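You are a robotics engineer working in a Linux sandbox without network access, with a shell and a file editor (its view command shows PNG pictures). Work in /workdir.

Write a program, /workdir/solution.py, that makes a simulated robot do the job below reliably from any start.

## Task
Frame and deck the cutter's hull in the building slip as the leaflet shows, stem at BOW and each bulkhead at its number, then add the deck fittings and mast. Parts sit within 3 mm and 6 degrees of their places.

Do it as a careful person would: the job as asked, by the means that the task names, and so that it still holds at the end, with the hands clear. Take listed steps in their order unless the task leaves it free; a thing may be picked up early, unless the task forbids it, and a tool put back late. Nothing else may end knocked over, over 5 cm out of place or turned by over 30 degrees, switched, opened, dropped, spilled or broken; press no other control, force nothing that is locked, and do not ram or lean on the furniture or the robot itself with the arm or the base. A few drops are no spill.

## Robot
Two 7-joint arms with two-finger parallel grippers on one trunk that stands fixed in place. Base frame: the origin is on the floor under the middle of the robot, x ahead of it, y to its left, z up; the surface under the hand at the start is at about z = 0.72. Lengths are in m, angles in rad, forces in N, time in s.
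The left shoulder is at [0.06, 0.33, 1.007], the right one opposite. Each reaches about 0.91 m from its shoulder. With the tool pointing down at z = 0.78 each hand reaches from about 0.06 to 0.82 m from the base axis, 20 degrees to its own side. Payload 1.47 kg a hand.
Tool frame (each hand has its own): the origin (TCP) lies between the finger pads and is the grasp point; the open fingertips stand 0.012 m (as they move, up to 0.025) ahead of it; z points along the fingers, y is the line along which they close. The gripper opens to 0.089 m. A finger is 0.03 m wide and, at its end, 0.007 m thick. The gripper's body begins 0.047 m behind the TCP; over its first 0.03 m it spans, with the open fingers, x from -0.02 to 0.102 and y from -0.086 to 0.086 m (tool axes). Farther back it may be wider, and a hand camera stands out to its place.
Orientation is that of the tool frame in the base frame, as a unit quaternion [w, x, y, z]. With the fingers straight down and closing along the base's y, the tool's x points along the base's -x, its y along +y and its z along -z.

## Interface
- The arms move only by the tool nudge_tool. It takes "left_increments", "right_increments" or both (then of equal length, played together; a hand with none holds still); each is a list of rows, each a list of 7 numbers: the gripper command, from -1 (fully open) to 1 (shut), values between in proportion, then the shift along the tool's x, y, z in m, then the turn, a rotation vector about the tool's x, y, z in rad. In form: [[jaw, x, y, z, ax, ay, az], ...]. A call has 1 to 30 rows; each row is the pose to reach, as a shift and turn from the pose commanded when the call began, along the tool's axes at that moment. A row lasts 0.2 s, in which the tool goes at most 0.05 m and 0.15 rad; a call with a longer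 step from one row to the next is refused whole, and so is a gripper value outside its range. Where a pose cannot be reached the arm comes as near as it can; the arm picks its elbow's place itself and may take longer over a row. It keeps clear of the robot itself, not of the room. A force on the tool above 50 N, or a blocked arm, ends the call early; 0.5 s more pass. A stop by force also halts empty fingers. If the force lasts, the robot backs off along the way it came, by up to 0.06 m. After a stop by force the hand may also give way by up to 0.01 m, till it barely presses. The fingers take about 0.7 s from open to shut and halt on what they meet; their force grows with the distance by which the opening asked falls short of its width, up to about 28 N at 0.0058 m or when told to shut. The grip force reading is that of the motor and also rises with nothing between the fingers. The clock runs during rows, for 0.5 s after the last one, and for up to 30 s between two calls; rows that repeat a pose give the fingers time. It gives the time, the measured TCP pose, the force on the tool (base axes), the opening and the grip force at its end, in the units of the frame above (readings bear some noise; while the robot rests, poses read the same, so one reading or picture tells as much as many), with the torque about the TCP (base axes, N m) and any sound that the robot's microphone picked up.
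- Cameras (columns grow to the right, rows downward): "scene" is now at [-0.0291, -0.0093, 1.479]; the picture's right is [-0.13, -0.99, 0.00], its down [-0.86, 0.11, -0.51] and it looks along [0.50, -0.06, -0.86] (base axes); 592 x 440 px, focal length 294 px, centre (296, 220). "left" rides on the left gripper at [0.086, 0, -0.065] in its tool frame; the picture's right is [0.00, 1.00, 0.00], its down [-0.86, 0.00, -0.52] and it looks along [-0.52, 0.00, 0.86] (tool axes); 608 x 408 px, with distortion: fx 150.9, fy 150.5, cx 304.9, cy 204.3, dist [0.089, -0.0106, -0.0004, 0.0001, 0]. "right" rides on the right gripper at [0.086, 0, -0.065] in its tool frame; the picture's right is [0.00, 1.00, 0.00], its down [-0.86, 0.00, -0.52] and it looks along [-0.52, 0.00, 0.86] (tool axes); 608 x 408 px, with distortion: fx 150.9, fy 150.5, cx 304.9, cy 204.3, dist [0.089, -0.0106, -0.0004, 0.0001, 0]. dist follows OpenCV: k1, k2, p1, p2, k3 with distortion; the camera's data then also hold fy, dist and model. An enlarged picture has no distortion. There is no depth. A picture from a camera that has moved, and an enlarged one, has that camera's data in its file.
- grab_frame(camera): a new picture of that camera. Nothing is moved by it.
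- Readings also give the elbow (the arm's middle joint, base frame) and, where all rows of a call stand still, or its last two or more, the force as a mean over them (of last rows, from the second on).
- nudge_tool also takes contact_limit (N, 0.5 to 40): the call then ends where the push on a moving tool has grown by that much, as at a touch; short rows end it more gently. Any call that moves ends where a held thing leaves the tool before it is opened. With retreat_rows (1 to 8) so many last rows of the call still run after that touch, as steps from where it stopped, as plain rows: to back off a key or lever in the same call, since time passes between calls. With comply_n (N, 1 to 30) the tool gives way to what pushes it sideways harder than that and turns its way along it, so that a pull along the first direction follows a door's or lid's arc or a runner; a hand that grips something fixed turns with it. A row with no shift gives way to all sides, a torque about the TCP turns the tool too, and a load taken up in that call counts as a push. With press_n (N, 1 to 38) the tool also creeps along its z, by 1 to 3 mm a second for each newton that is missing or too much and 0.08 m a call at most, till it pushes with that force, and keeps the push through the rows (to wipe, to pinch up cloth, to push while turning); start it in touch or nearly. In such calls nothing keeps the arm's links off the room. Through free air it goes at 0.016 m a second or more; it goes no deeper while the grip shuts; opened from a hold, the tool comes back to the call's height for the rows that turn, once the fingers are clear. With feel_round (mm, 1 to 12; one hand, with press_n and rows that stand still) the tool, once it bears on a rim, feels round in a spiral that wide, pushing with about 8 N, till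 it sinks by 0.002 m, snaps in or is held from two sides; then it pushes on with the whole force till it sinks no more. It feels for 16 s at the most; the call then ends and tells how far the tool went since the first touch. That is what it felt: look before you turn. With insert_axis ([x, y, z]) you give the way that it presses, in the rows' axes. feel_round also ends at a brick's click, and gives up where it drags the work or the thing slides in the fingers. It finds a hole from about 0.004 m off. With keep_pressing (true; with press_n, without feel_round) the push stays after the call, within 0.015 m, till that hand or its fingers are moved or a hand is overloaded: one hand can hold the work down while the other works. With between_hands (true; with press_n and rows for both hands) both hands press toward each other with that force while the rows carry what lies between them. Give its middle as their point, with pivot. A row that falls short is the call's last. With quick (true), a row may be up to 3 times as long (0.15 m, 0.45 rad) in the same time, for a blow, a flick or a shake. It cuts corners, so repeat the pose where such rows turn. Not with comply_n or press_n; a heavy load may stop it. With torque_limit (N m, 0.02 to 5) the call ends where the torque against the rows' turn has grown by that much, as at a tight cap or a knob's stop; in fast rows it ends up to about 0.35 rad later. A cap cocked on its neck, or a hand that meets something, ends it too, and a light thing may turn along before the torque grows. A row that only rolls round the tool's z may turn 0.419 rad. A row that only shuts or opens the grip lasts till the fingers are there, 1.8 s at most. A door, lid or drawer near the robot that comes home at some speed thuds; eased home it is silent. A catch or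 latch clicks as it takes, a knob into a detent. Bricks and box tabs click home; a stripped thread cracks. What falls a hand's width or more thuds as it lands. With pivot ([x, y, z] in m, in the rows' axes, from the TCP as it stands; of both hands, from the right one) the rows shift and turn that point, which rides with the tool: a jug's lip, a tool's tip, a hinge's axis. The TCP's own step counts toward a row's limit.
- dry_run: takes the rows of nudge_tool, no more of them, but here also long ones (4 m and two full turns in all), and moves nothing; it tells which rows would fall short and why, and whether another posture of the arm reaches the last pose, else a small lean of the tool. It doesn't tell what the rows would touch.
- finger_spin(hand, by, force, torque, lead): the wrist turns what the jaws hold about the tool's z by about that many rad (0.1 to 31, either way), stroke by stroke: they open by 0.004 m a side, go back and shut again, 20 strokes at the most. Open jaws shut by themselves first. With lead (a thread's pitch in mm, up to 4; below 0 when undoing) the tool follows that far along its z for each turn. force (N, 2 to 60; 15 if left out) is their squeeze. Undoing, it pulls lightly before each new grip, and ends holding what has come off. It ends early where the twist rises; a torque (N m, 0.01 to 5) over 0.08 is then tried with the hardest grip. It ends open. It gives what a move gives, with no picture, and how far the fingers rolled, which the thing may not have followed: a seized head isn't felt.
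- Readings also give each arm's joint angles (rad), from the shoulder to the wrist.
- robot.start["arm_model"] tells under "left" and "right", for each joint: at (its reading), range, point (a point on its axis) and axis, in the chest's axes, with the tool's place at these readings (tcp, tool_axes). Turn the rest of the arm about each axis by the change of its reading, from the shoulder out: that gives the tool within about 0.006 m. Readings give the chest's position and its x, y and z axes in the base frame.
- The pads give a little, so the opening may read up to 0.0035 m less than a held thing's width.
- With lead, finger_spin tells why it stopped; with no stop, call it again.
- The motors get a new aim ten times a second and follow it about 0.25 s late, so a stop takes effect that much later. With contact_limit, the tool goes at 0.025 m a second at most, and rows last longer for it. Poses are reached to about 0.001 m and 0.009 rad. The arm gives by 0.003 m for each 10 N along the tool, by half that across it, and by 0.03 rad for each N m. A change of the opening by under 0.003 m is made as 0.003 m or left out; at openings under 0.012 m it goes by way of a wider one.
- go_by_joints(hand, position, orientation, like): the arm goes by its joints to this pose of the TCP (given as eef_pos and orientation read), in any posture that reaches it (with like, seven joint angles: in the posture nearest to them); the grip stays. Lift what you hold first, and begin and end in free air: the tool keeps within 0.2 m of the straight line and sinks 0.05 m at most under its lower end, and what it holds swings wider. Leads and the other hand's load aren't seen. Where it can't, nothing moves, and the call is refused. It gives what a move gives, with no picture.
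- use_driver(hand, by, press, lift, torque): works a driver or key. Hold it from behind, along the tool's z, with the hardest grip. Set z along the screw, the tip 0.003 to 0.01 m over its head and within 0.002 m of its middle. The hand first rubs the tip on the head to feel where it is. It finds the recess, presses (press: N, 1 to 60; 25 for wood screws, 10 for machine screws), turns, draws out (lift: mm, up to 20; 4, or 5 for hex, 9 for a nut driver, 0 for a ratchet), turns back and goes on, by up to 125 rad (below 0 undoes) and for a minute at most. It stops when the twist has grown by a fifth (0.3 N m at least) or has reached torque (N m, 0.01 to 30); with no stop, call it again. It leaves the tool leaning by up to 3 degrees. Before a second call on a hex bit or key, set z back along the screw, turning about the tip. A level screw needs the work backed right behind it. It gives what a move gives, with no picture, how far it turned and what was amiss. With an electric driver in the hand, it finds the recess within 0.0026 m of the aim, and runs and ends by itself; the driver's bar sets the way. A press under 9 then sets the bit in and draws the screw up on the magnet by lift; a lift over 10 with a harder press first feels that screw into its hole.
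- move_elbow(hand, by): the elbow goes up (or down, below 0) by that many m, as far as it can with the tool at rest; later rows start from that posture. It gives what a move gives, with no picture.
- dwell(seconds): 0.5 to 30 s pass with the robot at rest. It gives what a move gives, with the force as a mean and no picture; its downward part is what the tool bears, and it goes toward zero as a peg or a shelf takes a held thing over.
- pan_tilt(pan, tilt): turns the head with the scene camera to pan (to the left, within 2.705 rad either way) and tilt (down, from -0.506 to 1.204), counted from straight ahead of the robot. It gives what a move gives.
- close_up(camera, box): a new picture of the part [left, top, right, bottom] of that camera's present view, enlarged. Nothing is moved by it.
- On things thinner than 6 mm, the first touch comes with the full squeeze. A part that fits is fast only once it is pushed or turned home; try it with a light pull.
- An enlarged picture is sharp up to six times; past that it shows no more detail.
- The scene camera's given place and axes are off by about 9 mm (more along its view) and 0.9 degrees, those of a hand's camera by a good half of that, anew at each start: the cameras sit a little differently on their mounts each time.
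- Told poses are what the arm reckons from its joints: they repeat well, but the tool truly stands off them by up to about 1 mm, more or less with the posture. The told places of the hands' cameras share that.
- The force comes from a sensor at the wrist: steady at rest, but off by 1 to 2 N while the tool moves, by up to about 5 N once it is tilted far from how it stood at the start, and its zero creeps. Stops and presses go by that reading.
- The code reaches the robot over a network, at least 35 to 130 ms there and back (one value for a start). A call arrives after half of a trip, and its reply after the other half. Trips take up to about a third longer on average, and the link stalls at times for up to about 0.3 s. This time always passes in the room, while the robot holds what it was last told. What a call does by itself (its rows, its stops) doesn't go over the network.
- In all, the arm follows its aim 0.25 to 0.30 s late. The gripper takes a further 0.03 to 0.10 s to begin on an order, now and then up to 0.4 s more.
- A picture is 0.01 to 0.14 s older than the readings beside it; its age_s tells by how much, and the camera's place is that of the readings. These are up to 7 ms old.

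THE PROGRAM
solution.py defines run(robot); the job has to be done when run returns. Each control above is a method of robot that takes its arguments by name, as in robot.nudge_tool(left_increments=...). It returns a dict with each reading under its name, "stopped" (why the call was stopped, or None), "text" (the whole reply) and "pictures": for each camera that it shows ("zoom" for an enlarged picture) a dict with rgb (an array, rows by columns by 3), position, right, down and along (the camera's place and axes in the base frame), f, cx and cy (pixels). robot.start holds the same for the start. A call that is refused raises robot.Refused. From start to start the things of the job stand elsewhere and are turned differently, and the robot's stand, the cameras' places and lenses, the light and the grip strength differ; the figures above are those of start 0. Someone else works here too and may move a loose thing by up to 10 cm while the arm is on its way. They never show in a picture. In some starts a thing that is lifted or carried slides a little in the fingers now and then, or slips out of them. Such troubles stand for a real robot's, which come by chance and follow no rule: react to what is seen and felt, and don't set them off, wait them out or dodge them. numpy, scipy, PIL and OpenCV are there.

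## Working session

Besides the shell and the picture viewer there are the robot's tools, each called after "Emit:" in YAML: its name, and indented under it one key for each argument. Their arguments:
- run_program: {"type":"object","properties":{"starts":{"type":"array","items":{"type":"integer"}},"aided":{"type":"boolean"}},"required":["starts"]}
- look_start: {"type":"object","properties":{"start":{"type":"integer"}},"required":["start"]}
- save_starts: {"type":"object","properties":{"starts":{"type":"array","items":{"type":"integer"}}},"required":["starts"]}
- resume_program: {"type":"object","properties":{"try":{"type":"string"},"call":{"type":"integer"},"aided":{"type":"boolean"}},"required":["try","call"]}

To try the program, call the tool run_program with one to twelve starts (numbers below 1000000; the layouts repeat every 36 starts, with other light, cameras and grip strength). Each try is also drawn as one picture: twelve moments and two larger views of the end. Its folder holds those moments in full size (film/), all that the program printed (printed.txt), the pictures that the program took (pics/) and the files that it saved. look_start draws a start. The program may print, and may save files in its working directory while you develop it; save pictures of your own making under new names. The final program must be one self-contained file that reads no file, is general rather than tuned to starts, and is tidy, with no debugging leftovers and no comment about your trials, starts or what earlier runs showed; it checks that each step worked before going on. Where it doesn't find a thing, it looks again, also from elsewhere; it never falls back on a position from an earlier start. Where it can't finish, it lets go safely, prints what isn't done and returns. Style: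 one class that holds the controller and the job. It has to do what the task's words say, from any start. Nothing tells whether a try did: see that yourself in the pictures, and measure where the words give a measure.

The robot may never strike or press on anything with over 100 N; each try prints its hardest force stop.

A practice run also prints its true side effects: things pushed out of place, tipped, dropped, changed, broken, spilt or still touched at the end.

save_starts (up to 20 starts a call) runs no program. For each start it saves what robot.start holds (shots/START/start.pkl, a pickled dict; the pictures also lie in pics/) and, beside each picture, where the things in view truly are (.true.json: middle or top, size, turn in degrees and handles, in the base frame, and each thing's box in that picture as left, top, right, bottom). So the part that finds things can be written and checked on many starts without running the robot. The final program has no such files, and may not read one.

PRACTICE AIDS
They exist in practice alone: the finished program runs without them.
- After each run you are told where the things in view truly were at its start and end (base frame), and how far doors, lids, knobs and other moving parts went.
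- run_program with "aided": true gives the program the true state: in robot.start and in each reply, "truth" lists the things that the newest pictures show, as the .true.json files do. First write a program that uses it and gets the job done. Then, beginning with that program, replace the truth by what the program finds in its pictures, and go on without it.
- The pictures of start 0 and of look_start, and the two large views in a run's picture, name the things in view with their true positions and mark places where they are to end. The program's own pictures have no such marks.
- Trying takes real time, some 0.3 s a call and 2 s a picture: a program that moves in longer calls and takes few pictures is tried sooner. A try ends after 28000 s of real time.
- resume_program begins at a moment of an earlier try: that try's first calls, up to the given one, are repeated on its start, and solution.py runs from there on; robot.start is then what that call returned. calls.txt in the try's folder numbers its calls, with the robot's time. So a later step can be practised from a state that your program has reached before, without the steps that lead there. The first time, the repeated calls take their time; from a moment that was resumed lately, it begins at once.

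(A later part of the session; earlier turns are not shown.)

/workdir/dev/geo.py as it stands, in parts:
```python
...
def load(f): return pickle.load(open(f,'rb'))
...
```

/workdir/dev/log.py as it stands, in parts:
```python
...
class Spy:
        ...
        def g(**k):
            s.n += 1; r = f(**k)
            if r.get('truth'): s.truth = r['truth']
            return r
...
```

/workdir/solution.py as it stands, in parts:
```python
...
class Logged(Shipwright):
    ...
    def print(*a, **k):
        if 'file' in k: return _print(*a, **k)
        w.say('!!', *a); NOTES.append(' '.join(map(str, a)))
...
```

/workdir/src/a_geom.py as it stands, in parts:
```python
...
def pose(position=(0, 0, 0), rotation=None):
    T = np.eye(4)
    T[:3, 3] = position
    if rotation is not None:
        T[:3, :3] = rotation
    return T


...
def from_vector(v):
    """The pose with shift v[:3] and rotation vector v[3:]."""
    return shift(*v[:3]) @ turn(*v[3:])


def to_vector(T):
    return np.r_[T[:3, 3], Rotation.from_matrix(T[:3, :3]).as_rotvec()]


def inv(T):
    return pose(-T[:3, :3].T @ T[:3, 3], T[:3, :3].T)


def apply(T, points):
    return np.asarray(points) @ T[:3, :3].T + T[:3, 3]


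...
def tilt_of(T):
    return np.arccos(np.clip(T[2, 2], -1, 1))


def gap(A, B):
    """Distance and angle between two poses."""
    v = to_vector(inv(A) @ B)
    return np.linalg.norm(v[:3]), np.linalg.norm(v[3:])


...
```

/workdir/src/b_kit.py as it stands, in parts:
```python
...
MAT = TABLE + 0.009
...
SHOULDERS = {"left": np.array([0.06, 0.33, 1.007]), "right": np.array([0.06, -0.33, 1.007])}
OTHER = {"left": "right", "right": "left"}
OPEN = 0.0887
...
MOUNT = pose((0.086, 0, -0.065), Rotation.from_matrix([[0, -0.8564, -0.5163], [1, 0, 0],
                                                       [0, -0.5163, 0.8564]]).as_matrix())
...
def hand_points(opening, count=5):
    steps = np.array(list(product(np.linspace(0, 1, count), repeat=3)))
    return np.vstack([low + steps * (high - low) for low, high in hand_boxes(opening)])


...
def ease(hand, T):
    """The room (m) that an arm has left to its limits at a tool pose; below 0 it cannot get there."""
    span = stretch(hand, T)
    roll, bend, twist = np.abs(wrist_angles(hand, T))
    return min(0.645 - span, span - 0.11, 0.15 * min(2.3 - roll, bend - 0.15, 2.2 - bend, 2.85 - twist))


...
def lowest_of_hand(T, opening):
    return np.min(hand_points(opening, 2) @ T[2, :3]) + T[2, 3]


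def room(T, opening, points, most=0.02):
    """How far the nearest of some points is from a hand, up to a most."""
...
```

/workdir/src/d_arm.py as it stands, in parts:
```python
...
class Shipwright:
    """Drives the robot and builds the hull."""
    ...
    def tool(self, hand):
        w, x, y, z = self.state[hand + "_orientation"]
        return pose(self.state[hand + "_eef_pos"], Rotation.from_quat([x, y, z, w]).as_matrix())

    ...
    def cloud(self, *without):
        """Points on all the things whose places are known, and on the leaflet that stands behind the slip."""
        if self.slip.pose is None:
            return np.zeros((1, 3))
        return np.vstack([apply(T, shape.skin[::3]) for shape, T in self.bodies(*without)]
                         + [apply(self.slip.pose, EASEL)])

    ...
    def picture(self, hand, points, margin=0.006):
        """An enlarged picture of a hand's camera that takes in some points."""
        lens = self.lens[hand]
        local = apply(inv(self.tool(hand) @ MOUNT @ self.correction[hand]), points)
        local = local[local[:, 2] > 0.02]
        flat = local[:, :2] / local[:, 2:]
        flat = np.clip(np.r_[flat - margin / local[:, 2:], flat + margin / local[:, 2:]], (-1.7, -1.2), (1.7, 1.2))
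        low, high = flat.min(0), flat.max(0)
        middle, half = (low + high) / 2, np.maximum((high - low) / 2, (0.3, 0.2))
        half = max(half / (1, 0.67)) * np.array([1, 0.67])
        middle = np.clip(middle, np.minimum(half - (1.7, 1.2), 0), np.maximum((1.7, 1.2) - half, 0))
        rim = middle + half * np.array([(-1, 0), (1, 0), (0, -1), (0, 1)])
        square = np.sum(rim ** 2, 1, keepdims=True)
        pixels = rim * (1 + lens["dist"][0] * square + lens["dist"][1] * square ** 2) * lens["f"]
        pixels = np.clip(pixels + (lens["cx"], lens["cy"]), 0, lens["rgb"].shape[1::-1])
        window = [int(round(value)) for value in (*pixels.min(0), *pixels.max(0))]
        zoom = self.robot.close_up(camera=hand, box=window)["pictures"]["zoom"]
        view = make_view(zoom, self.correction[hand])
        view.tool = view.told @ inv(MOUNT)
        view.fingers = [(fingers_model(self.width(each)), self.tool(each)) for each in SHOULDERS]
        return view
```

```bash
cd /workdir && cat src/f_plan.py src/g_hand.py; cat dev/log.py dev/e9.py dev/show.py dev/st.sh
```

```text
    # ------------------------------------------------------------ planning

    def berths(self, part):
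        """The poses in which a part may end, reckoned from the part that it goes onto."""
        twins = part.twins if part.kind in ("fitting", "mast") else part.twins[:1]
        return [inv(part.base.place) @ part.place @ twin for twin in twins]

    def costs(self, part, T, rise):
        """What it costs each hand (rows) to have a part at a pose by each of its holds (columns)."""
        corners = apply(T, part.shape.corners)
        floor = np.clip(corners[:, 2].min(), TABLE, MAT)
        stands = np.vstack([np.zeros((1, 3))] + [points for name, points in self.racks.items() if name != part.name])
        cloud, stands = (points[np.all((points > corners.min(0) - 0.25) & (points < corners.max(0) + 0.25), 1)]
                         for points in (self.cloud(part), stands))
        costs = np.full((2, len(part.holds)), np.inf)
        for k, hold in enumerate(part.holds):
            tool = T @ hold.pose
            lowest = lowest_of_hand(tool, hold.opening)
            if tool[2, 2] < -0.45 and lowest > floor + 0.001:
                free = min(room(P, hold.opening, cloud, 0.004) for P in (tool, backed_off(tool, 0.03)))
                if free > 0.0003:
                    crowding = 500 * (0.004 - free) + 100 * (0.003 - room(tool, hold.opening, stands, 0.003))
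                    costs[:, k] = [strain(hand, tool, rise) + crowding + 1.5 * (lowest < MAT + 0.0005)
                                   for hand in SHOULDERS]
        return costs

    def routes(self, part):
        """Ways to bring a part to a berth, each as the hands and holds in turn, with the berth.
        Those in which it changes hands come last."""
        hands, holds, berths = list(SHOULDERS), part.holds, self.berths(part)
        own = np.array([hold.cost + sum(2.0 if other is hold else 0.7 * (other.family == hold.family)
                                        for other in part.setbacks) for hold in holds])
        picks = self.costs(part, part.pose, part.lift) + own + [[0.2 * (hand != self.busy)] for hand in hands]
        puts = np.array([self.costs(part, part.base.pose @ berth, part.entry + 0.01) for berth in berths])
        homes, puts = puts.argmin(0), puts.min(0)

        def route(*grips):
            return [(hands[side], holds[k]) for side, k in grips], berths[homes[grips[-1]]]

        def partner(hold, costs):
            others = (k for k, in cheapest(costs) if hold.pose[:3, 2] @ holds[k].pose[:3, 2] < 0.55)
            return next((k for k in islice(others, 40) if go_together(hold, holds[k])), None)

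        for grip in cheapest(picks + puts, 12):
            yield route(grip)
        puts, relays = puts + own, []
        for side, k in cheapest(puts)[:120]:
            first = partner(holds[k], picks[1 - side])
            if first is not None:
                relays.append((picks[1 - side, first] + puts[side, k], (1 - side, first), (side, k)))
        for _, *grips in sorted(relays):
            yield route(*grips)
        relays = []
        for (k,), side in product(cheapest(own)[:200], (0, 1)):
            first, last = partner(holds[k], picks[side]), partner(holds[k], puts[side])
            if first is not None and last is not None:
                relays.append((picks[side, first] + own[k] + puts[side, last], (side, first), (1 - side, k), (side, last)))
        for _, *grips in sorted(relays):
            yield route(*grips)

    def plan(self, part):
        """The easiest route for a part whose ends the robot itself reckons to be in reach."""
        beyond = []
        for grips, berth in self.routes(part):
            ends = [(hand, T @ hold.pose) for (hand, hold), T in ((grips[0], part.pose), (grips[-1], part.base.pose @ berth))]
            if not any(hand == other and np.all(np.array(gap(T, P)) < (0.02, 0.1))
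                       for hand, T in ends for other, P in beyond):
                missed = [(hand, T) for hand, T in ends if not self.can_reach(hand, T)]
                if not missed:
                    return grips, berth
                beyond += missed
        raise Setback(f"there is no way to take the {part.name}")

    def meeting(self, hand, hold):
        """A pose low over the mat to which the load can be brought for a hand to take it over by a hold."""
        load, cloud = self.load, self.cloud(self.load.part)
        grips = {load.hand: (inv(load.held), load.hold.opening), hand: (hold.pose, hold.opening)}
        left, right = (grips[side][0] for side in SHOULDERS)
        across, down = right[:3, 2] - left[:3, 2], right[:3, 2] + left[:3, 2] + 0.01 * left[:3, 0]
        level = pose(rotation=Rotation.align_vectors([(0, 1, 0), -UP], unit(np.array([across, down])), [np.inf, 1])[0].as_matrix())
        level = level @ pose(-(left + right)[:3, 3] / 2)
        spot = pose((self.slip.pose[0, 3] - 0.09, self.slip.pose[1, 3] / 3, MAT + 0.14))
        meetings = [spot @ turn(z=yaw) @ turn(x=tip) @ turn(y=roll * DEG) @ level
                    for yaw in (0, -0.35, 0.35) for tip in (0, -0.3, 0.3) for roll in range(0, 360, 20)]
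        costs = np.array([sum(strain(side, T @ tool) for side, (tool, _) in grips.items()) for T in meetings])
        for k, in cheapest(costs)[:12]:
            T = raised(meetings[k], -0.08)
            while (not self.passes(load.hand, T @ inv(load.held), cloud)
                   or apply(T, load.part.shape.corners)[:, 2].min() < MAT + 0.04
                   or any(room(T @ tool, OPEN, cloud) < 0.02 or lowest_of_hand(T @ tool, opening) < MAT + 0.04
                          for tool, opening in grips.values())):
                T = raised(T, 0.01)
            if all(self.can_reach(side, T @ tool) for side, (tool, _) in grips.items()):
                return T
        raise Setback(f"the hands cannot meet with the {load.part.name}")

    # ------------------------------------------------------------ handling

    def around(self, shape, T, tool, reach=0.11):
        """Corners of a part, drawn in to within a reach of a tool pose."""
        return np.clip(apply(T, shape.corners), tool[:3, 3] - reach, tool[:3, 3] + reach)

    def seize(self, part, hand, hold, away):
        """Close a hand on a part, coming straight from a pose away from it. Gives the part as the hand's load."""
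        pick = part.pose @ hold.pose
        start = away(pick, gap(self.aim[hand], pick)[0])
        self.opening[hand] = hold.opening
        self.move(hand, start, step=0.01)
        self.settle(hand)
        there = self.creep(hand, pick, 6, 0.004) < 0.003
        if there:
            self.grip(hand, 0)
        if not there or not max(0.003, hold.width - 0.004) < self.width(hand) < hold.width + 0.003:
            self.grip(hand, hold.opening)
            self.creep(hand, start, 12, 0.005)
            raise Setback(f"the fingers did not {'close on' if there else 'get to'} the {part.name}")
        slide = to_vector(inv(self.tool(hand)) @ pick) * (1, 0, 1, 0, 1, 0)
        return SimpleNamespace(part=part, hand=hand, hold=hold, width=self.width(hand), source=self.aim[hand],
                               held=from_vector(slide) @ inv(hold.pose))

    def take(self, part, hand, hold):
        pick = part.pose @ hold.pose
        views = self.look_twice(hand, backed_off(pick, 0.05), self.around(part.shape, part.pose, pick))
        found = self.refit(part, views, loosely(part.shape, 2))
        part.sure = False
        if found.worst < (0.45 if part.haunts else 0.55):
            raise Setback(f"the {part.name} is not where it was")
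        part.pose = found.pose
        part.haunts.append(part.pose)
        self.load = self.seize(part, hand, hold, backed_off)
        self.creep(hand, raised(self.aim[hand], part.lift), 12, 0.005)

    def hand_over(self, hand, hold):
        """Have a hand take the load over from the other one."""
        load, part = self.load, self.load.part
        self.travel(load.hand, self.meeting(hand, hold) @ inv(load.held))
        self.open_up(hand)
        self.travel(hand, withdrawn(part.pose @ hold.pose, 0.075), alone=False)
        views = [self.picture(side, self.around(part.shape, part.pose, self.tool(side) @ shift(z=ahead)), 0.015)
                 for side, ahead in ((hand, 0.075), (load.hand, 0))]
        found = best([self.refit(part, views, (slide, 1, slide, 2, 1.5 * slide, 1.5), pivot=inv(load.held))
                      for slide in (1.5, 5)])
        part.pose, load.held = found.pose, inv(self.tool(load.hand)) @ found.pose
        self.load = self.seize(part, hand, hold, withdrawn)
        lowest = min(apply(part.pose, part.shape.corners)[:, 2].min(), lowest_of_hand(self.aim[hand], hold.opening))
        self.load.source = raised(self.aim[hand], MAT + 0.002 - lowest)
        try:
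            self.grip(load.hand, load.hold.opening)
        finally:
            self.move(load.hand, withdrawn(self.aim[load.hand], 0.07), step=0.008)

    def sight_base(self, part, views, guess):
        """Where the part that another goes onto stands in some views. The hull may lean in the slip."""
        doubt = loosely(part.base.shape, 1) * (1, 1, 1, 0, 1, 1) + (0, 0, 0, 1.2, 0, 0)
        return self.refit(part.base, views, doubt, guess, pivot=inv(part.base.place))

    def post_lookout(self, hand, T):
        """Bring the other hand to where its camera sees the face of the plate that a hand holds at a pose."""
        other, posts, cloud = OTHER[hand], [], self.cloud()
        target = T[:3, 3] - 0.03 * UP
        for azimuth in np.arange(0, 360, 15) * DEG:
            away = np.array([np.cos(azimuth), np.sin(azimuth), 0])
            facing = abs(away @ T[:3, 1])
            for distance, swing in product((0.36, 0.42, 0.5), (0, -0.5, 0.5)):
                post = pointing_down((0, 0, 0), azimuth + swing) @ turn(y=-25 * DEG)
                post[:3, 3] = target + distance * (0.82 * away + 0.57 * UP) - post[:3, :3] @ MOUNT[:3, 3]
                side = (post[1, 3] - T[1, 3]) * np.sign(SHOULDERS[other][1])
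                if facing > 0.3 and side > 0.1 and ease(other, post) > 0.03 and room(post, OPEN, cloud) > 0.02:
                    posts.append((facing - 2 * distance - 0.2 * abs(swing) + min(side, 0.2), len(posts), post))
        for _, _, post in sorted(posts, reverse=True)[:8]:
            if self.can_reach(other, post):
                self.opening[other] = OPEN
                return self.travel(other, post, alone=False)

    def line_up(self, hand, berth):
        """Hover over a berth, and see where it is and how the part sits in the fingers.
        Gives the tool pose at which the part is home."""
        load, part, origin = self.load, self.load.part, self.load.part.base.pose
        for _ in range(4):
            goal = origin @ berth
            T = goal @ inv(load.held)
            points = np.vstack([self.around(part.shape, P, T) for P in (part.pose, goal)])
            views = [self.picture(hand, points, 0.012)]
            origin = self.sight_base(part, views, origin).pose
            if OTHER[hand] not in self.parked:
                points = np.vstack([apply(P, part.shape.corners) for P in (part.pose, goal)])
                views.append(self.picture(OTHER[hand], np.r_[points, points - 0.04 * UP], 0.015))
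                seen = self.refit(part.base, views[1:], (1.5, 1.5, 1.5, 0.2, 0.2, 0.2), origin, pivot=berth)
                views[1].camera = origin @ inv(seen.pose) @ views[1].camera
            guess = views[0].tool @ load.held
            found = best([self.refit(part, views, (slide, 0.3, slide, 0.7, 1.5 * slide, 1), guess, pivot=inv(load.held))
                          for slide in (1, 5)])
            load.held, part.pose = inv(views[0].tool) @ found.pose, found.pose
            T = origin @ berth @ inv(load.held)
            hover = raised(T, part.entry + 0.005)
            distance, angle = gap(hover, self.aim[hand])
            self.move(hand, raised(hover, max(0, self.aim[hand][2, 3] - hover[2, 3])), hover, step=0.01)
            self.settle(hand)
            if distance < 0.004 and angle < 2 * DEG:
                break
        return T

    def lower(self, hand, T, caught):
        """Feel a part down to a tool pose. Where it meets something, it gives way to a push from the side,
        or else tries a little to each side. Tells whether the part is down, or caught in its berth."""
        rest, lowest = self.force(hand), np.inf
        offset = np.zeros(3)
        for peck in range(30):
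            left = self.creep(hand, raised(pose(offset) @ T, 0.0007), 4)
            push = (self.force(hand) - rest) * (1, 1, 0)
            pushed = np.linalg.norm(push) > 1.2 and np.linalg.norm(offset) < 0.003
            if left < 0.002 or left < caught and not pushed:
                return True
            if pushed:
                offset = offset + push / SIDE_STIFFNESS + 0.0002 * unit(push)
            if left < lowest - 0.001:
                lowest, centre, steps = left, offset, dithers()
            if not pushed:
                step = next(steps, None)
                if step is None:
                    break
                offset = centre + self.slip.pose[:3, :3] @ step
            self.move(hand, raised(self.aim[hand], 0.002), raised(pose(offset) @ T, left + 0.003), step=0.002)
        return left < caught

    def put(self, hand, berth):
        part = self.load.part
        T = part.base.pose @ berth @ inv(self.load.held)
        self.travel(hand, raised(T, part.entry + 0.005 + sag(self.load)))
        self.post_lookout(hand, raised(T, part.entry))
        for _ in range(3):
            T = self.line_up(hand, berth)
            if self.lower(hand, T, part.caught):
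                return self.release()
            self.move(hand, raised(self.aim[hand], part.entry + 0.005 - (self.aim[hand] - T)[2, 3]), step=0.005)
        raise Setback(f"the {part.name} does not go in")

    def release(self):
        load, self.load = self.load, None
        self.grip(load.hand, load.hold.opening)
        self.move(load.hand, backed_off(self.aim[load.hand], 0.05), step=0.008)

    def set_down(self):
        """Put the load back, or on the mat below where it changed hands."""
        hand, source = self.load.hand, self.load.source
        self.travel(hand, self.clear_over(hand, raised(source, self.load.part.lift)))
        self.creep(hand, source, 5, 0.004)
        self.release()

    def check(self, part, hand, berth):
        """See whether a part that was let go sits in its berth."""
        goal = part.base.pose @ berth
        views = self.look_twice(hand, self.aim[hand], self.around(part.shape, goal, self.aim[hand], 0.2))
        seen = self.sight_base(part, views, part.base.pose).pose @ berth
        found = self.refit(part, views, loosely(part.shape, 1.5), seen)
        miss = to_vector(inv(seen) @ found.pose)
        miss[2] = max(miss[2], 0)
        part.pose, part.sure = goal @ from_vector(miss), found.worst > 0.5
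        return part.sure and np.linalg.norm(miss[:3]) < 0.0024 and np.linalg.norm(miss[3:]) < 3.5 * DEG

    def install(self, part):
        """Make one try at fitting a part."""
        grips = []
        try:
            if self.load:
                self.set_down()
            for other in self.parts:
                if not other.sure and (other is part or other.haunts):
                    self.find(other)
            for hand in SHOULDERS:
                if hand != self.busy or self.wound_up(hand):
                    self.park(hand)
            grips, berth = self.plan(part)
            self.take(part, *grips[0])
            for hand, hold in grips[1:]:
                self.hand_over(hand, hold)
            self.put(grips[-1][0], berth)
            part.done = self.check(part, grips[-1][0], berth)
        except Setback as setback:
            print(f"{setback}.")
            part.setbacks += [hold for _, hold in grips]

    def build(self):
        self.prepare()
        for step in self.steps:
            self.complete(step)
        for hand in SHOULDERS:
            self.park(hand)

    def complete(self, step):
        """Fit the parts of one step of the leaflet. One that fails twice running waits for the others."""
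        for part in 4 * step:
            for _ in range(2):
                if not part.done:
                    self.install(part)
        if not all(part.done for part in step):
            raise Setback("a part could not be fitted")


def run(robot):
    Shipwright(robot).build()


# ---- development wrapper: logs and pictures
import pickle, time, traceback, sys
np.set_printoptions(suppress=True, linewidth=200, precision=4, legacy='1.25')
def vs(T):
    v = to_vector(T); return '[%.2f %.2f %.2f | %.2f %.2f %.2f]' % (*(v[:3] * 1000), *np.degrees(v[3:]))
LOG = open('log.txt', 'w')
class Spy:
    """counts calls"""
    def __init__(s, robot): s._r = robot; s.n = 0; s.start = robot.start; s.Refused = robot.Refused; s.truth = None
    def __getattr__(s, name):
        f = getattr(s._r, name)
        def g(**k):
            s.n += 1; r = f(**k)
            if r.get('truth'): s.truth = r['truth']
            return r
        return g
class Logged(Shipwright):
    npic = 0
    def say(s, *a): print('%4d %6.1f' % (s.robot.n, s.state['time']), *a, file=LOG, flush=True)
    def follow(s, hand, path, **o):
        try:
            ok = Shipwright.follow(s, hand, path, **o)
        finally:
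            st = s.state
            if st['stopped']: s.say('   STOP', hand, st['stopped'][:75], 'F', s.force(hand), 'w', s.width(hand))
            if 'sound' in st['text'] or 'thud' in st['text']: s.say('   TEXT', [l for l in st['text'].split('\n') if 'sound' in l or 'thud' in l])
        if not ok and not s.state['stopped']: s.say('   SHORT', hand, vs(inv(path[-1]) @ s.tool(hand)), vs(path[-1]), s.state[hand + '_joint angles'], [l for l in s.state['text'].split('\n') if 'row' in l or 'reach' in l])
        return ok
    def picture(s, hand, points, margin=0.006):
        v = Shipwright.picture(s, hand, points, margin); s.npic += 1; v.n = s.npic; v.hand = hand; v.width = s.width(hand); v.items = []
        d = {k: x for k, x in vars(v).items() if k not in ('image', 'fingers', 'maps', 'items', 'masked')}
        d['rgb'] = cv2.imencode('.jpg', v.rgb, [1, 97, cv2.IMWRITE_JPEG_SAMPLING_FACTOR, cv2.IMWRITE_JPEG_SAMPLING_FACTOR_444])[1]
        d['poses'] = {p.name: p.pose for p in [s.slip, *s.parts]}; d['mat'] = s.mat.get(hand); d['hands'] = [(s.width(h), s.tool(h)) for h in SHOULDERS]
        pickle.dump(d, open('v%03d.pkl' % v.n, 'wb'))
        return v
    quiet = False
    def refit(s, part, views, doubt, guess=None, **more):
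        g = part.pose if guess is None else guess
        f = Shipwright.refit(s, part, views, doubt, guess, **more)
        if not s.quiet:
            s.say('   fit', part.name, 'v%s' % [v.n for v in views], 'd', vs(inv(g) @ f.pose), 'sh %.2f/%.2f n %d' % (f.share, f.worst, f.count), 'sd', ' '.join('%.2f' % x for x in np.sqrt(np.diag(f.covariance)) / ([MM] * 3 + [DEG] * 3)))
            pickle.dump((part.name, [v.n for v in views], g, f.pose, doubt, more), FITS); FITS.flush()
        return f
    def hush(s, f, *a):
        q, s.quiet = s.quiet, True
        try: return f(s, *a)
        finally: s.quiet = q
    def calibrate(s, hand): s.hush(Shipwright.calibrate, hand); s.say('calibrated', hand, vs(s.correction[hand]), vs(s.slip.pose))
    def recognise(s, part, views): s.hush(Shipwright.recognise, part, views)
    def settle_on(s, part, T): Shipwright.settle_on(s, part, T); s.say('found', part.name, vs(part.pose))
    def make_out(s, part, views, guesses):
        t = time.process_time(); F = s.hush(Shipwright.make_out, part, views, guesses); f = F[0]
        s.say('make_out', part.name, 'v%s' % [v.n for v in views], vs(f.pose), 'tilt %.0f sh %.2f/%.2f n %d col %.2f' % (np.degrees(tilt_of(f.pose)), f.share, f.worst, f.count, f.colouring), 'cpu %.0f' % (time.process_time() - t))
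        pickle.dump((part.name, [v.n for v in views], None, f.pose, None, {}), FITS); FITS.flush(); return F
    def can_reach(s, hand, goal):
        r = Shipwright.can_reach(s, hand, goal)
        if not r: s.say('   cannot reach', hand, vs(goal), 'ease %.3f' % ease(hand, goal))
        return r
    def plan(s, part):
        t = time.process_time(); r = Shipwright.plan(s, part); grips, berth = r
        s.say('PLAN', part.name, *[h + ' ' + vs(o.pose) for h, o in grips], 'leans %.0f %.0f' % tuple(180 - np.degrees(tilt_of(T @ g[1].pose)) for T, g in ((part.pose, grips[0]), (part.base.pose @ berth, grips[-1]))), 'cpu %.1f' % (time.process_time() - t)); return r
    def meeting(s, hand, hold):
        T = Shipwright.meeting(s, hand, hold); s.say('MEET', vs(T), 'leans %.0f %.0f' % tuple(180 - np.degrees(tilt_of(T @ P)) for P in (inv(s.load.held), hold.pose))); return T
    def seize(s, part, hand, hold, away):
        r = Shipwright.seize(s, part, hand, hold, away); s.say('   seized', part.name, hand, 'w %.1f' % (r.width * 1000), 'F', s.force(hand)); return r
    def creep(s, hand, goal, limit, step=0.002):
        r = Shipwright.creep(s, hand, goal, limit, step); s.say('   creep left %.2f' % (r * 1000), 'F', s.force(hand), 'w %.1f' % (s.width(hand) * 1000)); return r
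    def check(s, part, hand, berth):
        r = Shipwright.check(s, part, hand, berth); s.say('CHECK', part.name, r, vs(inv(part.base.pose @ berth) @ part.pose)); return r
    def install(s, part):
        s.say('=====', part.name); s.load or s.dump(); Shipwright.install(s, part)
    def dump(s):
        keys = ('pose', 'sure', 'done', 'haunts')
        pickle.dump(dict(parts={p.name: {k: getattr(p, k) for k in keys} for p in [s.slip, *s.parts]}, **{k: getattr(s, k) for k in ('aim', 'opening', 'correction', 'mat', 'busy', 'racks', 'parked')}), open('state%04d.pkl' % s.robot.n, 'wb'))
    def restore(s, file):
        d = pickle.load(open(file, 'rb'))
        for p in [s.slip, *s.parts]: vars(p).update(d['parts'][p.name])
        del d['parts']; vars(s).update(d)
NOTES = []
FITS = open('fits.pkl', 'wb')
_print = print
def run(robot):
    global print
    w = Logged(Spy(robot))
    def print(*a, **k):
        if 'file' in k: return _print(*a, **k)
        w.say('!!', *a); NOTES.append(' '.join(map(str, a)))
    try: main(w)
    except Setback as e: print('GAVE UP', e)
    except Exception: print(traceback.format_exc()[-500:])
    _print(' '.join(NOTES)[-600:]); _print('done', sum(p.done for p in w.parts), 'calls', w.robot.n, 'time', w.state['time'], 'cpu', round(time.process_time()))
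def main(w): w.build()
def restore_text(s, text):
    import base64, zlib
    d = pickle.loads(zlib.decompress(base64.b64decode(text)))
    for p in [s.slip, *s.parts]: vars(p).update(d['parts'][p.name])
    del d['parts']; vars(s).update(d)
Logged.restore_text = restore_text
def main(w):
    w.restore_text(STATE)
    for step in w.steps: w.complete(step)
    for hand in SHOULDERS: w.park(hand)
# show.py rundir cols n1 n2 ... : views with the fits made on them
exec(open('/workdir/dev/lib2.py').read())
def view_of(d,n):
    x=load(f'{d}/v{int(n):03d}.pkl'); x['rgb']=cv2.imdecode(x['rgb'],1); v=SimpleNamespace(**x)
    v.image=cv2.GaussianBlur(np.log(v.rgb.astype(np.float32) + 25), (0, 0), 0.7); v.fingers=[(hand_model(a),b) for a,b in x.get('hands',[(v.width,v.tool)])]; v.masked=[]; v.n=int(n); return v
def fits_of(d):
    f=open(d+'/fits.pkl','rb'); L=[]
    while True:
        try: L.append(pickle.load(f))
        except EOFError: return L
SL=new_part("slip", slip_model(), (0, 0, 0), None, [], rest=16, entry=0, caught=0, twins=1); P={p.name:p for p in [SL,*sum(leaflet(SL),[])]}
if __name__=='__main__':
    d=glob.glob('/workdir/runs/'+sys.argv[1])[0]; F=fits_of(d); L=[]
    for n in sys.argv[3:]:
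        raw=n.startswith('r'); n=int(n.lstrip('r')); v=view_of(d,n)
        last={f[0]:f[3] for f in F if n in f[1]} if not raw else {}
        im=draw(v,[(P[k].shape,T) for k,T in last.items()],[(P[k].shape,T) for k,T in v.poses.items() if T is not None and k not in last])
        cv2.putText(im,str(n),(4,16),0,.55,(0,255,255),1); L.append(im)
    sheet(L,'m',int(sys.argv[2]))
#!/bin/bash
# st.sh statefile -> dev/state.py
python3 -c "
import base64,zlib,sys
print('STATE = %r' % base64.b64encode(zlib.compress(open('$1','rb').read())).decode())" > /workdir/dev/state.py
```

```bash
cd /workdir && sed -i 's/fingers_model(/hand_model(/' src/d_arm.py src/e_job.py && cat > dev/lint.py <<'EOF'
# undefined / unused names in a built file
import sys, ast, dis, builtins, types, re
src=open(sys.argv[1] if len(sys.argv)>1 else '/workdir/solution.py').read()
code=compile(src,'s','exec'); G={}; exec(code,G)
used=set(); attrs=set()
def walk(c):
    for i in dis.get_instructions(c):
        if i.opname in('LOAD_GLOBAL','LOAD_NAME'):
            used.add(i.argval)
            if i.argval not in G and not hasattr(builtins,i.argval) and i.opname=='LOAD_GLOBAL': print('undefined',i.argval,'in',c.co_name)
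        if i.opname in('LOAD_ATTR','LOAD_METHOD'): attrs.add(i.argval)
    for k in c.co_consts:
        if isinstance(k,types.CodeType): walk(k)
walk(code)
print('unused globals',[n for n in G if n not in used and not n.startswith('__') and n!='run'])
S=G['Shipwright']; print('unused methods',[n for n in vars(S) if n not in attrs and not n.startswith('__')])
own=set(re.findall(r'self\.(\w+)(?:\[[^=]*\])? *=[^=]',src))|set(vars(S))
print('unknown self attrs',sorted(set(re.findall(r'self\.(\w+)',src))-own))
print('long lines',[k+1 for k,l in enumerate(src.split('\n')) if len(l)>120])
# unused locals/args
for f in ast.walk(ast.parse(src)):
    if isinstance(f,ast.FunctionDef):
        st={n.id for n in ast.walk(f) if isinstance(n,ast.Name) and isinstance(n.ctx,ast.Store)}|{a.arg for a in f.args.args}
        ld={n.id for n in ast.walk(f) if isinstance(n,ast.Name) and isinstance(n.ctx,ast.Load)}
        if st-ld-{'_','self'}: print('unused local',f.name,st-ld-{'_','self'})
EOF
./mk.sh && python3 dev/lint.py; ls runs; ls runs/017*/ | head -50; cat dev/lib2.py; cat dev/lib.py | head -60
```

```text
unused globals ['KDTree']
unused methods []
unknown self attrs []
long lines [837, 1478, 1546, 1554, 1569]
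unused local calibrate {'miss'}
unused local lower {'peck'}
002_start1
004_start0
005_start0
006_start0
007_start0
008_start0
009_start0
010_start0
011_start0
012_start0
012_start15
012_start23
012_start29
012_start3
012_start5
012_start8
012_start9
013_start0
013_start15
013_start29
013_start3
014_start0
014_start15
014_start29
014_start8
015_start0
015_start15
015_start29
015_start8
016_start8
017_start8
018_start0
calls.txt
film
film.png
fits.pkl
log.txt
pics
printed.txt
solution.py
state0002.pkl
state0052.pkl
state0089.pkl
state0166.pkl
state0210.pkl
state0256.pkl
state0301.pkl
state0348.pkl
state0387.pkl
v001.pkl
v002.pkl
v003.pkl
v004.pkl
v005.pkl
v006.pkl
v007.pkl
v008.pkl
v009.pkl
v010.pkl
v011.pkl
v012.pkl
v013.pkl
v014.pkl
v015.pkl
v016.pkl
v017.pkl
v018.pkl
v019.pkl
v020.pkl
v021.pkl
v022.pkl
v023.pkl
v024.pkl
v025.pkl
v026.pkl
v027.pkl
v028.pkl
v029.pkl
v030.pkl
v031.pkl
v032.pkl
v033.pkl
exec(open('/workdir/dev/lib.py').read()); exec(open('/workdir/src/b_kit.py').read())
def vs(T):
    v = to_vector(T); return '[%.2f %.2f %.2f | %.2f %.2f %.2f]' % (*(v[:3] * 1000), *np.degrees(v[3:]))
def LV(f,X=None):
    d=load(f); v=SimpleNamespace(**d); v.image=cv2.GaussianBlur(np.log(v.rgb.astype(np.float32) + 25), (0, 0), 0.7)
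    v.fingers=[(hand_model(d.get('width',OPEN)),v.tool)] if 'tool' in d else []
    if X is not None: v.camera=v.told@X
    return v
import sys,glob,pickle,time
for f in ['src/a_geom.py','src/c_vision.py','src/c_with_scan.py']: exec(open('/workdir/'+f).read())
np.set_printoptions(suppress=True,linewidth=200,precision=4,legacy='1.25')
def load(f): return pickle.load(open(f,'rb'))
def draw(view,items,others=(),scale=1):
    im=np.ascontiguousarray(view.rgb[...,::-1]).copy()
    if scale!=1: im=cv2.resize(im,None,fx=scale,fy=scale,interpolation=cv2.INTER_CUBIC)
    for shape,T in items:
        k=visible_edges(view,shape,T,[o for o in list(others)+list(items) if o[0] is not shape or o[1] is not T],3000)
        for u,v in (project(view,apply(T,shape.points[k]))[0]+.5)*scale-.5: cv2.circle(im,(int(u*16),int(v*16)),12,(0,255,0),-1,cv2.LINE_AA,4)
    return im
def sheet(L,name,cols=2):
    h=max(l.shape[0] for l in L); w=max(l.shape[1] for l in L)
    L=[cv2.copyMakeBorder(l,0,h-l.shape[0],0,w-l.shape[1],cv2.BORDER_CONSTANT) for l in L]
    while len(L)%cols: L.append(np.zeros_like(L[0]))
    cv2.imwrite(f'/workdir/pics/{name}.png',np.vstack([np.hstack(L[i:i+cols]) for i in range(0,len(L),cols)]))
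def dimfit(build,D,free,groups,iters=8,verbose=True,radius=(10,8,6,5,4,4,4,4),pspread=(.002,.002,.002,.01,.01,.01),dsig=3.,others=(),vsig=None):
    """groups: list of [views, T]; fits dims + one pose per group (+ per view shift)"""
    D=dict(D); D0=dict(D); T0=[g[1].copy() for g in groups]; nf=len(free)
    views=[(gi,v) for gi,g in enumerate(groups) for v in g[0]]; c0=[v.camera.copy() for _,v in views]
    n=nf+6*len(groups)+(6*len(views) if vsig is not None else 0)
    for it in range(iters):
        sh=build(D); dP=[]
        for k in free:
            s2=build({**D,k:D[k]+.02}); r=s2.rows[sh.edge]; dP.append(((r[:,:3]+(r[:,3:6]-r[:,:3])*sh.fraction[:,None])*MM-sh.points)/.02)
        dP=np.array(dP).reshape(nf,len(sh.points),3); J=[];PL=[];W=[]
        for vi,(gi,v) in enumerate(views):
            T=groups[gi][1]; k=visible_edges(v,sh,T,others,1500)
            if len(k)<5: continue
            R=radius[min(it,len(radius)-1)]
            dep=np.median(project(v,apply(T,sh.points[k]))[1])
            st,sl,rad=edge_profiles(v,sh,T,k,R*dep/v.f); pl,w=edge_peaks(st,rad)
            j=np.zeros((len(k),n)); j[:,:nf]=np.einsum('fnd,nd->nf',dP[:,k],sl[:,:3]); j[:,nf+6*gi:nf+6*gi+6]=sl
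            if vsig is not None:
                A=inv(v.camera)@T; s3=sl[:,:3]@A[:3,:3].T; pc=apply(A,sh.points[k]); o=nf+6*len(groups)+6*vi
                j[:,o:o+6]=-np.c_[s3,np.cross(pc,s3)]
            J.append(j);PL.append(pl);W.append(w)
        J,PL,W=map(np.concatenate,(J,PL,W))
        sig=np.r_[np.full(nf,dsig),np.tile(pspread,len(groups)),np.tile(vsig,len(views)) if vsig is not None else []]
        cur=np.r_[[D[k]-D0[k] for k in free],np.concatenate([to_vector(inv(a)@g[1]) for a,g in zip(T0,groups)]),np.concatenate([to_vector(inv(c)@v.camera) for c,(_,v) in zip(c0,views)]) if vsig is not None else []]
        x=np.zeros(n)
        for wd in np.linspace(R/2.2,max(R/5,.7),4):
            miss=PL-(J@x)[:,None]; cl=W*np.exp(-.5*(miss/wd)**2); cl/=cl.sum(1,keepdims=True)+.25
            tr=.1/(.6*wd)**2; H=tr*(J.T*cl.sum(1))@J+np.diag(1/sig**2)
            x=x+np.linalg.solve(H,tr*J.T@(cl*miss).sum(1)-(cur+x)/sig**2)
        for i,k in enumerate(free): D[k]+=x[i]
        for gi,g in enumerate(groups): g[1]=g[1]@from_vector(x[nf+6*gi:nf+6*gi+6])
        if vsig is not None:
            for vi,(_,v) in enumerate(views): o=nf+6*len(groups)+6*vi; v.camera=v.camera@from_vector(x[o:o+6])
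    sd=np.sqrt(np.diag(np.linalg.inv(H)))
    if verbose:
        print(' '.join(f'{k}={D[k]:.2f}({sd[i]:.2f})' for i,k in enumerate(free)))
        print('share',np.mean(np.max(W*(abs(miss)<1),1)).round(2),'rms',np.sqrt((cl*miss**2).sum()/cl.sum()).round(2))
    return D
```

```bash
cd /workdir; ls runs/015*/state* | tr '\n' ' '; ls shots | tr '\n' ' '
```

```text
runs/015_start0/state0137.pkl runs/015_start0/state0183.pkl runs/015_start0/state0234.pkl runs/015_start0/state0285.pkl runs/015_start0/state0338.pkl runs/015_start0/state0378.pkl runs/015_start0/state0429.pkl runs/015_start0/state0478.pkl runs/015_start0/state0519.pkl runs/015_start0/state0562.pkl runs/015_start0/state0609.pkl runs/015_start0/state0651.pkl runs/015_start0/state0697.pkl runs/015_start15/state0158.pkl runs/015_start15/state0208.pkl runs/015_start15/state0257.pkl runs/015_start29/state0164.pkl runs/015_start29/state0207.pkl runs/015_start29/state0259.pkl runs/015_start29/state0302.pkl runs/015_start29/state0347.pkl runs/015_start29/state0389.pkl runs/015_start29/state0433.pkl runs/015_start29/state0483.pkl runs/015_start29/state0530.pkl runs/015_start29/state0578.pkl runs/015_start29/state0624.pkl runs/015_start29/state0683.pkl runs/015_start29/state0730.pkl runs/015_start8/state0157.pkl runs/015_start8/state0207.pkl runs/015_start8/state0255.pkl runs/015_start8/state0304.pkl runs/015_start8/state0354.pkl runs/015_start8/state0405.pkl runs/015_start8/state0457.pkl runs/015_start8/state0502.pkl runs/015_start8/state0552.pkl runs/015_start8/state0611.pkl runs/015_start8/state0657.pkl runs/015_start8/state0730.pkl runs/015_start8/state0772.pkl 0 1 10 11 12 13 14 15 16 17 18 19 2 20 21 22 23 24 25 26 27 28 29 3 30 31 32 33 34 35 4 5 6 7 8 9 
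```

```bash
cd /workdir && cat > dev/mock.py <<'EOF'
# kinematic mock: no pictures; checks logic, clearances and route choices
import sys,glob,pickle,time
exec(''.join(open(f).read() for f in sorted(glob.glob('/workdir/src/[a-z]_*.py'))))
np.set_printoptions(suppress=True,linewidth=200,precision=4,legacy='1.25')
def vs(T):
    v = to_vector(T); return '[%.0f %.0f %.0f | %.0f %.0f %.0f]' % (*(v[:3] * 1000), *np.degrees(v[3:]))
class Fake:
    class Refused(Exception): pass
    def __init__(s,aim):
        s.T=dict(aim); s.w={h:OPEN for h in aim}; s.t=0; s.n=0; s.start=s.read(); s.owner=None
    def read(s):
        d=dict(time=s.t,stopped=None,text='every row is in reach')
        for h,T in s.T.items():
            x,y,z,w=Rotation.from_matrix(T[:3,:3]).as_quat()
            d.update({h+'_eef_pos':T[:3,3].copy(),h+'_orientation':[w,x,y,z],h+'_gripper_width':s.w[h],h+'_contact_force':[0,0,0],h+'_joint angles':[0]*7})
        return d
    def grab_frame(s,camera): return dict(pictures={camera:None})
    def nudge_tool(s,**k):
        s.n+=1
        for h in SHOULDERS:
            rows=k.get(h+'_increments')
            if rows:
                assert 1<=len(rows)<=30
                T0=s.T[h]; last=T0
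                for r in rows:
                    T=T0@from_vector(r[1:]); d,a=gap(last,T); assert d<=.0501 and a<=.1501,(d,a); last=T; s.T[h]=T
                    w=(1-r[0])/2*OPEN; s.w[h]=w if w>0 else s.owner.closing[h]
                    s.owner.audit(h)
                s.t+=.2*len(rows)+.5
        return s.read()
    def dry_run(s,**k): return s.read()
    def go_by_joints(s,hand,position,orientation,like):
        w,x,y,z=orientation; s.T[hand]=pose(position,Rotation.from_quat([x,y,z,w]).as_matrix()); return s.read()
class Mock(Shipwright):
    verbose=True
    def __init__(s,file):
        d=pickle.load(open(file,'rb')); r=Fake(d['aim']); Shipwright.__init__(s,r); r.owner=s; s.closing={}
        for p in [s.slip,*s.parts]: vars(p).update(d['parts'][p.name])
        del d['parts']; vars(s).update(d); s.P={p.name:p for p in s.parts}; s.worst={}; s.cur=None; s._c=None
    def audit(s,h):
        r=s.robot; T=r.T[h]; w=r.w[h]
        fr=sys._getframe(); names=[]
        while fr: names.append(fr.f_code.co_name); fr=fr.f_back
        key='/'.join([n for n in names[::-1] if n in('park','take','hand_over','put','check','set_down','look_twice','seize','post_lookout','line_up','lower','release','travel','open_up','find','true_up','inspect')])
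        c=s.cloud(s.cur) if s.cur else s.cloud()
        o=OTHER[h]; vals=dict(env=room(T,w,c),hands=room(T,w,apply(r.T[o],hand_points(r.w[o]))),ease=ease(h,T),floor=lowest_of_hand(T,w)-MAT+.003)
        if s.load and s.load.hand!=h and 'seize' not in key: vals['load']=room(T,w,apply(s.load.part.pose,s.load.part.shape.skin[::3]))
        if not s.load and s.cur and 'seize' not in key and 'release' not in key: vals['own']=room(T,w,apply(s.cur.pose,s.cur.shape.skin[::3]))
        for k,v in vals.items():
            if v<(.0025 if k!='ease' else .005) and v<s.worst.get((key,h,k),1): s.worst[key,h,k]=v
    def picture(s,hand,points,margin=.006):
        T=s.tool(hand); return SimpleNamespace(tool=T,camera=T@MOUNT)
    def refit(s,part,views,doubt,guess=None,**more):
        return SimpleNamespace(pose=part.pose if guess is None else guess,share=.9,worst=.9,count=500,covariance=np.eye(6)*1e-8)
    def seize(s,part,hand,hold,away):
        s.closing[hand]=hold.width; return Shipwright.seize(s,part,hand,hold,away)
    def plan(s,part):
        t=time.process_time(); r=Shipwright.plan(s,part); grips,berth=r
        print('  PLAN',*[h+' '+vs(o.pose) for h,o in grips],'leans %.0f %.0f'%tuple(180-np.degrees(tilt_of(T@g[1].pose)) for T,g in((part.pose,grips[0]),(part.base.pose@berth,grips[-1]))),'cpu %.1f'%(time.process_time()-t)); return r
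    def meeting(s,hand,hold):
        T=Shipwright.meeting(s,hand,hold); print('  MEET',vs(T),'leans %.0f %.0f'%tuple(180-np.degrees(tilt_of(T@P)) for P in(inv(s.load.held),hold.pose))); return T
    def install(s,part):
        print('==',part.name,'tilt %.0f'%np.degrees(tilt_of(part.pose)) if part.pose is not None else None); s.cur=part; s.worst={}; t=s.robot.t
        Shipwright.install(s,part)
        for k,v in s.worst.items(): print('     tight',*k,'%.1f'%(v*1000))
        if not part.done: print('     NOT DONE')
if __name__=='__main__':
    m=Mock(sys.argv[1]); print({p.name:len(p.holds) for p in m.parts})
    for p in m.parts:
        if p.pose is not None and not p.done: m.install(p)
        elif p.pose is None: print('unknown',p.name)
    print(m.robot.n,m.robot.t)
EOF
export OMP_NUM_THREADS=1; time python3 dev/mock.py runs/015_start0/state0137.pkl 2>&1 | tail -90
```

```text
{'keel': 42, 'bulkhead 1': 156, 'bulkhead 2': 148, 'bulkhead 3': 144, 'bulkhead 4': 144, 'bulkhead 5': 144, 'bulkhead 6': 144, 'bulkhead 7': 144, 'bulkhead 8': 148, 'bulkhead 9': 148, 'transom': 152, 'port stringer': 84, 'starboard stringer': 84, 'aft deck': 8, 'fore deck': 8, 'windlass': 750, 'grating': 864, 'skylight': 864, 'companion': 864, 'mast': 88}
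== keel tilt 0
  PLAN right [10 -0 67 | 0 180 0] leans 0 0 cpu 0.2
== bulkhead 1 tilt 1
  PLAN right [-0 -26 5 | 127 127 0] leans 1 0 cpu 0.6
== bulkhead 2 tilt 0
  PLAN left [-0 -26 5 | 127 127 0] leans 0 0 cpu 0.6
== bulkhead 3 tilt 1
  PLAN right [-0 -31 5 | 127 127 0] leans 1 0 cpu 0.6
== bulkhead 4 tilt 0
  PLAN right [-0 -31 5 | 127 127 0] leans 0 0 cpu 0.6
== bulkhead 5 tilt 0
  PLAN left [-0 26 5 | 127 127 0] leans 0 0 cpu 0.6
== bulkhead 6 tilt 0
  PLAN left [-0 -26 5 | 127 127 0] leans 0 0 cpu 0.6
== bulkhead 7 tilt 0
  PLAN left [-0 26 5 | 127 127 0] leans 0 0 cpu 0.6
== bulkhead 8 tilt 1
  PLAN left [-0 26 5 | 127 127 0] leans 1 0 cpu 0.6
== bulkhead 9 tilt 1
  PLAN left [-0 26 5 | 127 127 0] leans 1 0 cpu 0.5
== transom tilt 1
  PLAN left [-0 26 5 | 127 127 0] leans 1 0 cpu 0.4
     tight put/release left env 1.5
== port stringer tilt 2
  PLAN left [29 0 19 | 180 0 0] leans 2 0 cpu 0.3
     tight put/lower left env 1.0
     tight put/release left env 1.0
== starboard stringer tilt 1
there is no way to take the starboard stringer.
     NOT DONE
== aft deck tilt 1
  PLAN right [30 33 20 | 0 180 0] leans 1 0 cpu 0.1
     tight put/lower right env 1.7
     tight put/release right env 2.3
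== fore deck tilt 1
  PLAN right [-68 38 20 | 180 0 0] leans 1 0 cpu 0.1
     tight put/lower right env 1.7
== windlass tilt 0
  PLAN right [-0 -0 27 | 0 180 0] leans 0 0 cpu 2.6
== grating tilt 0
  PLAN right [0 0 26 | 180 0 0] leans 0 0 cpu 5.5
== skylight tilt 30
  PLAN right [6 0 33 | 178 -0 -23] leans 15 15 cpu 4.2
== companion tilt 0
  PLAN right [0 0 31 | 180 0 0] leans 0 0 cpu 4.2
== mast tilt 1
  PLAN right [-0 0 163 | 166 69 0] leans 1 0 cpu 2.1
437 785.4999999999967
real	0m51.710s
user	0m49.345s
sys	0m2.360s
```

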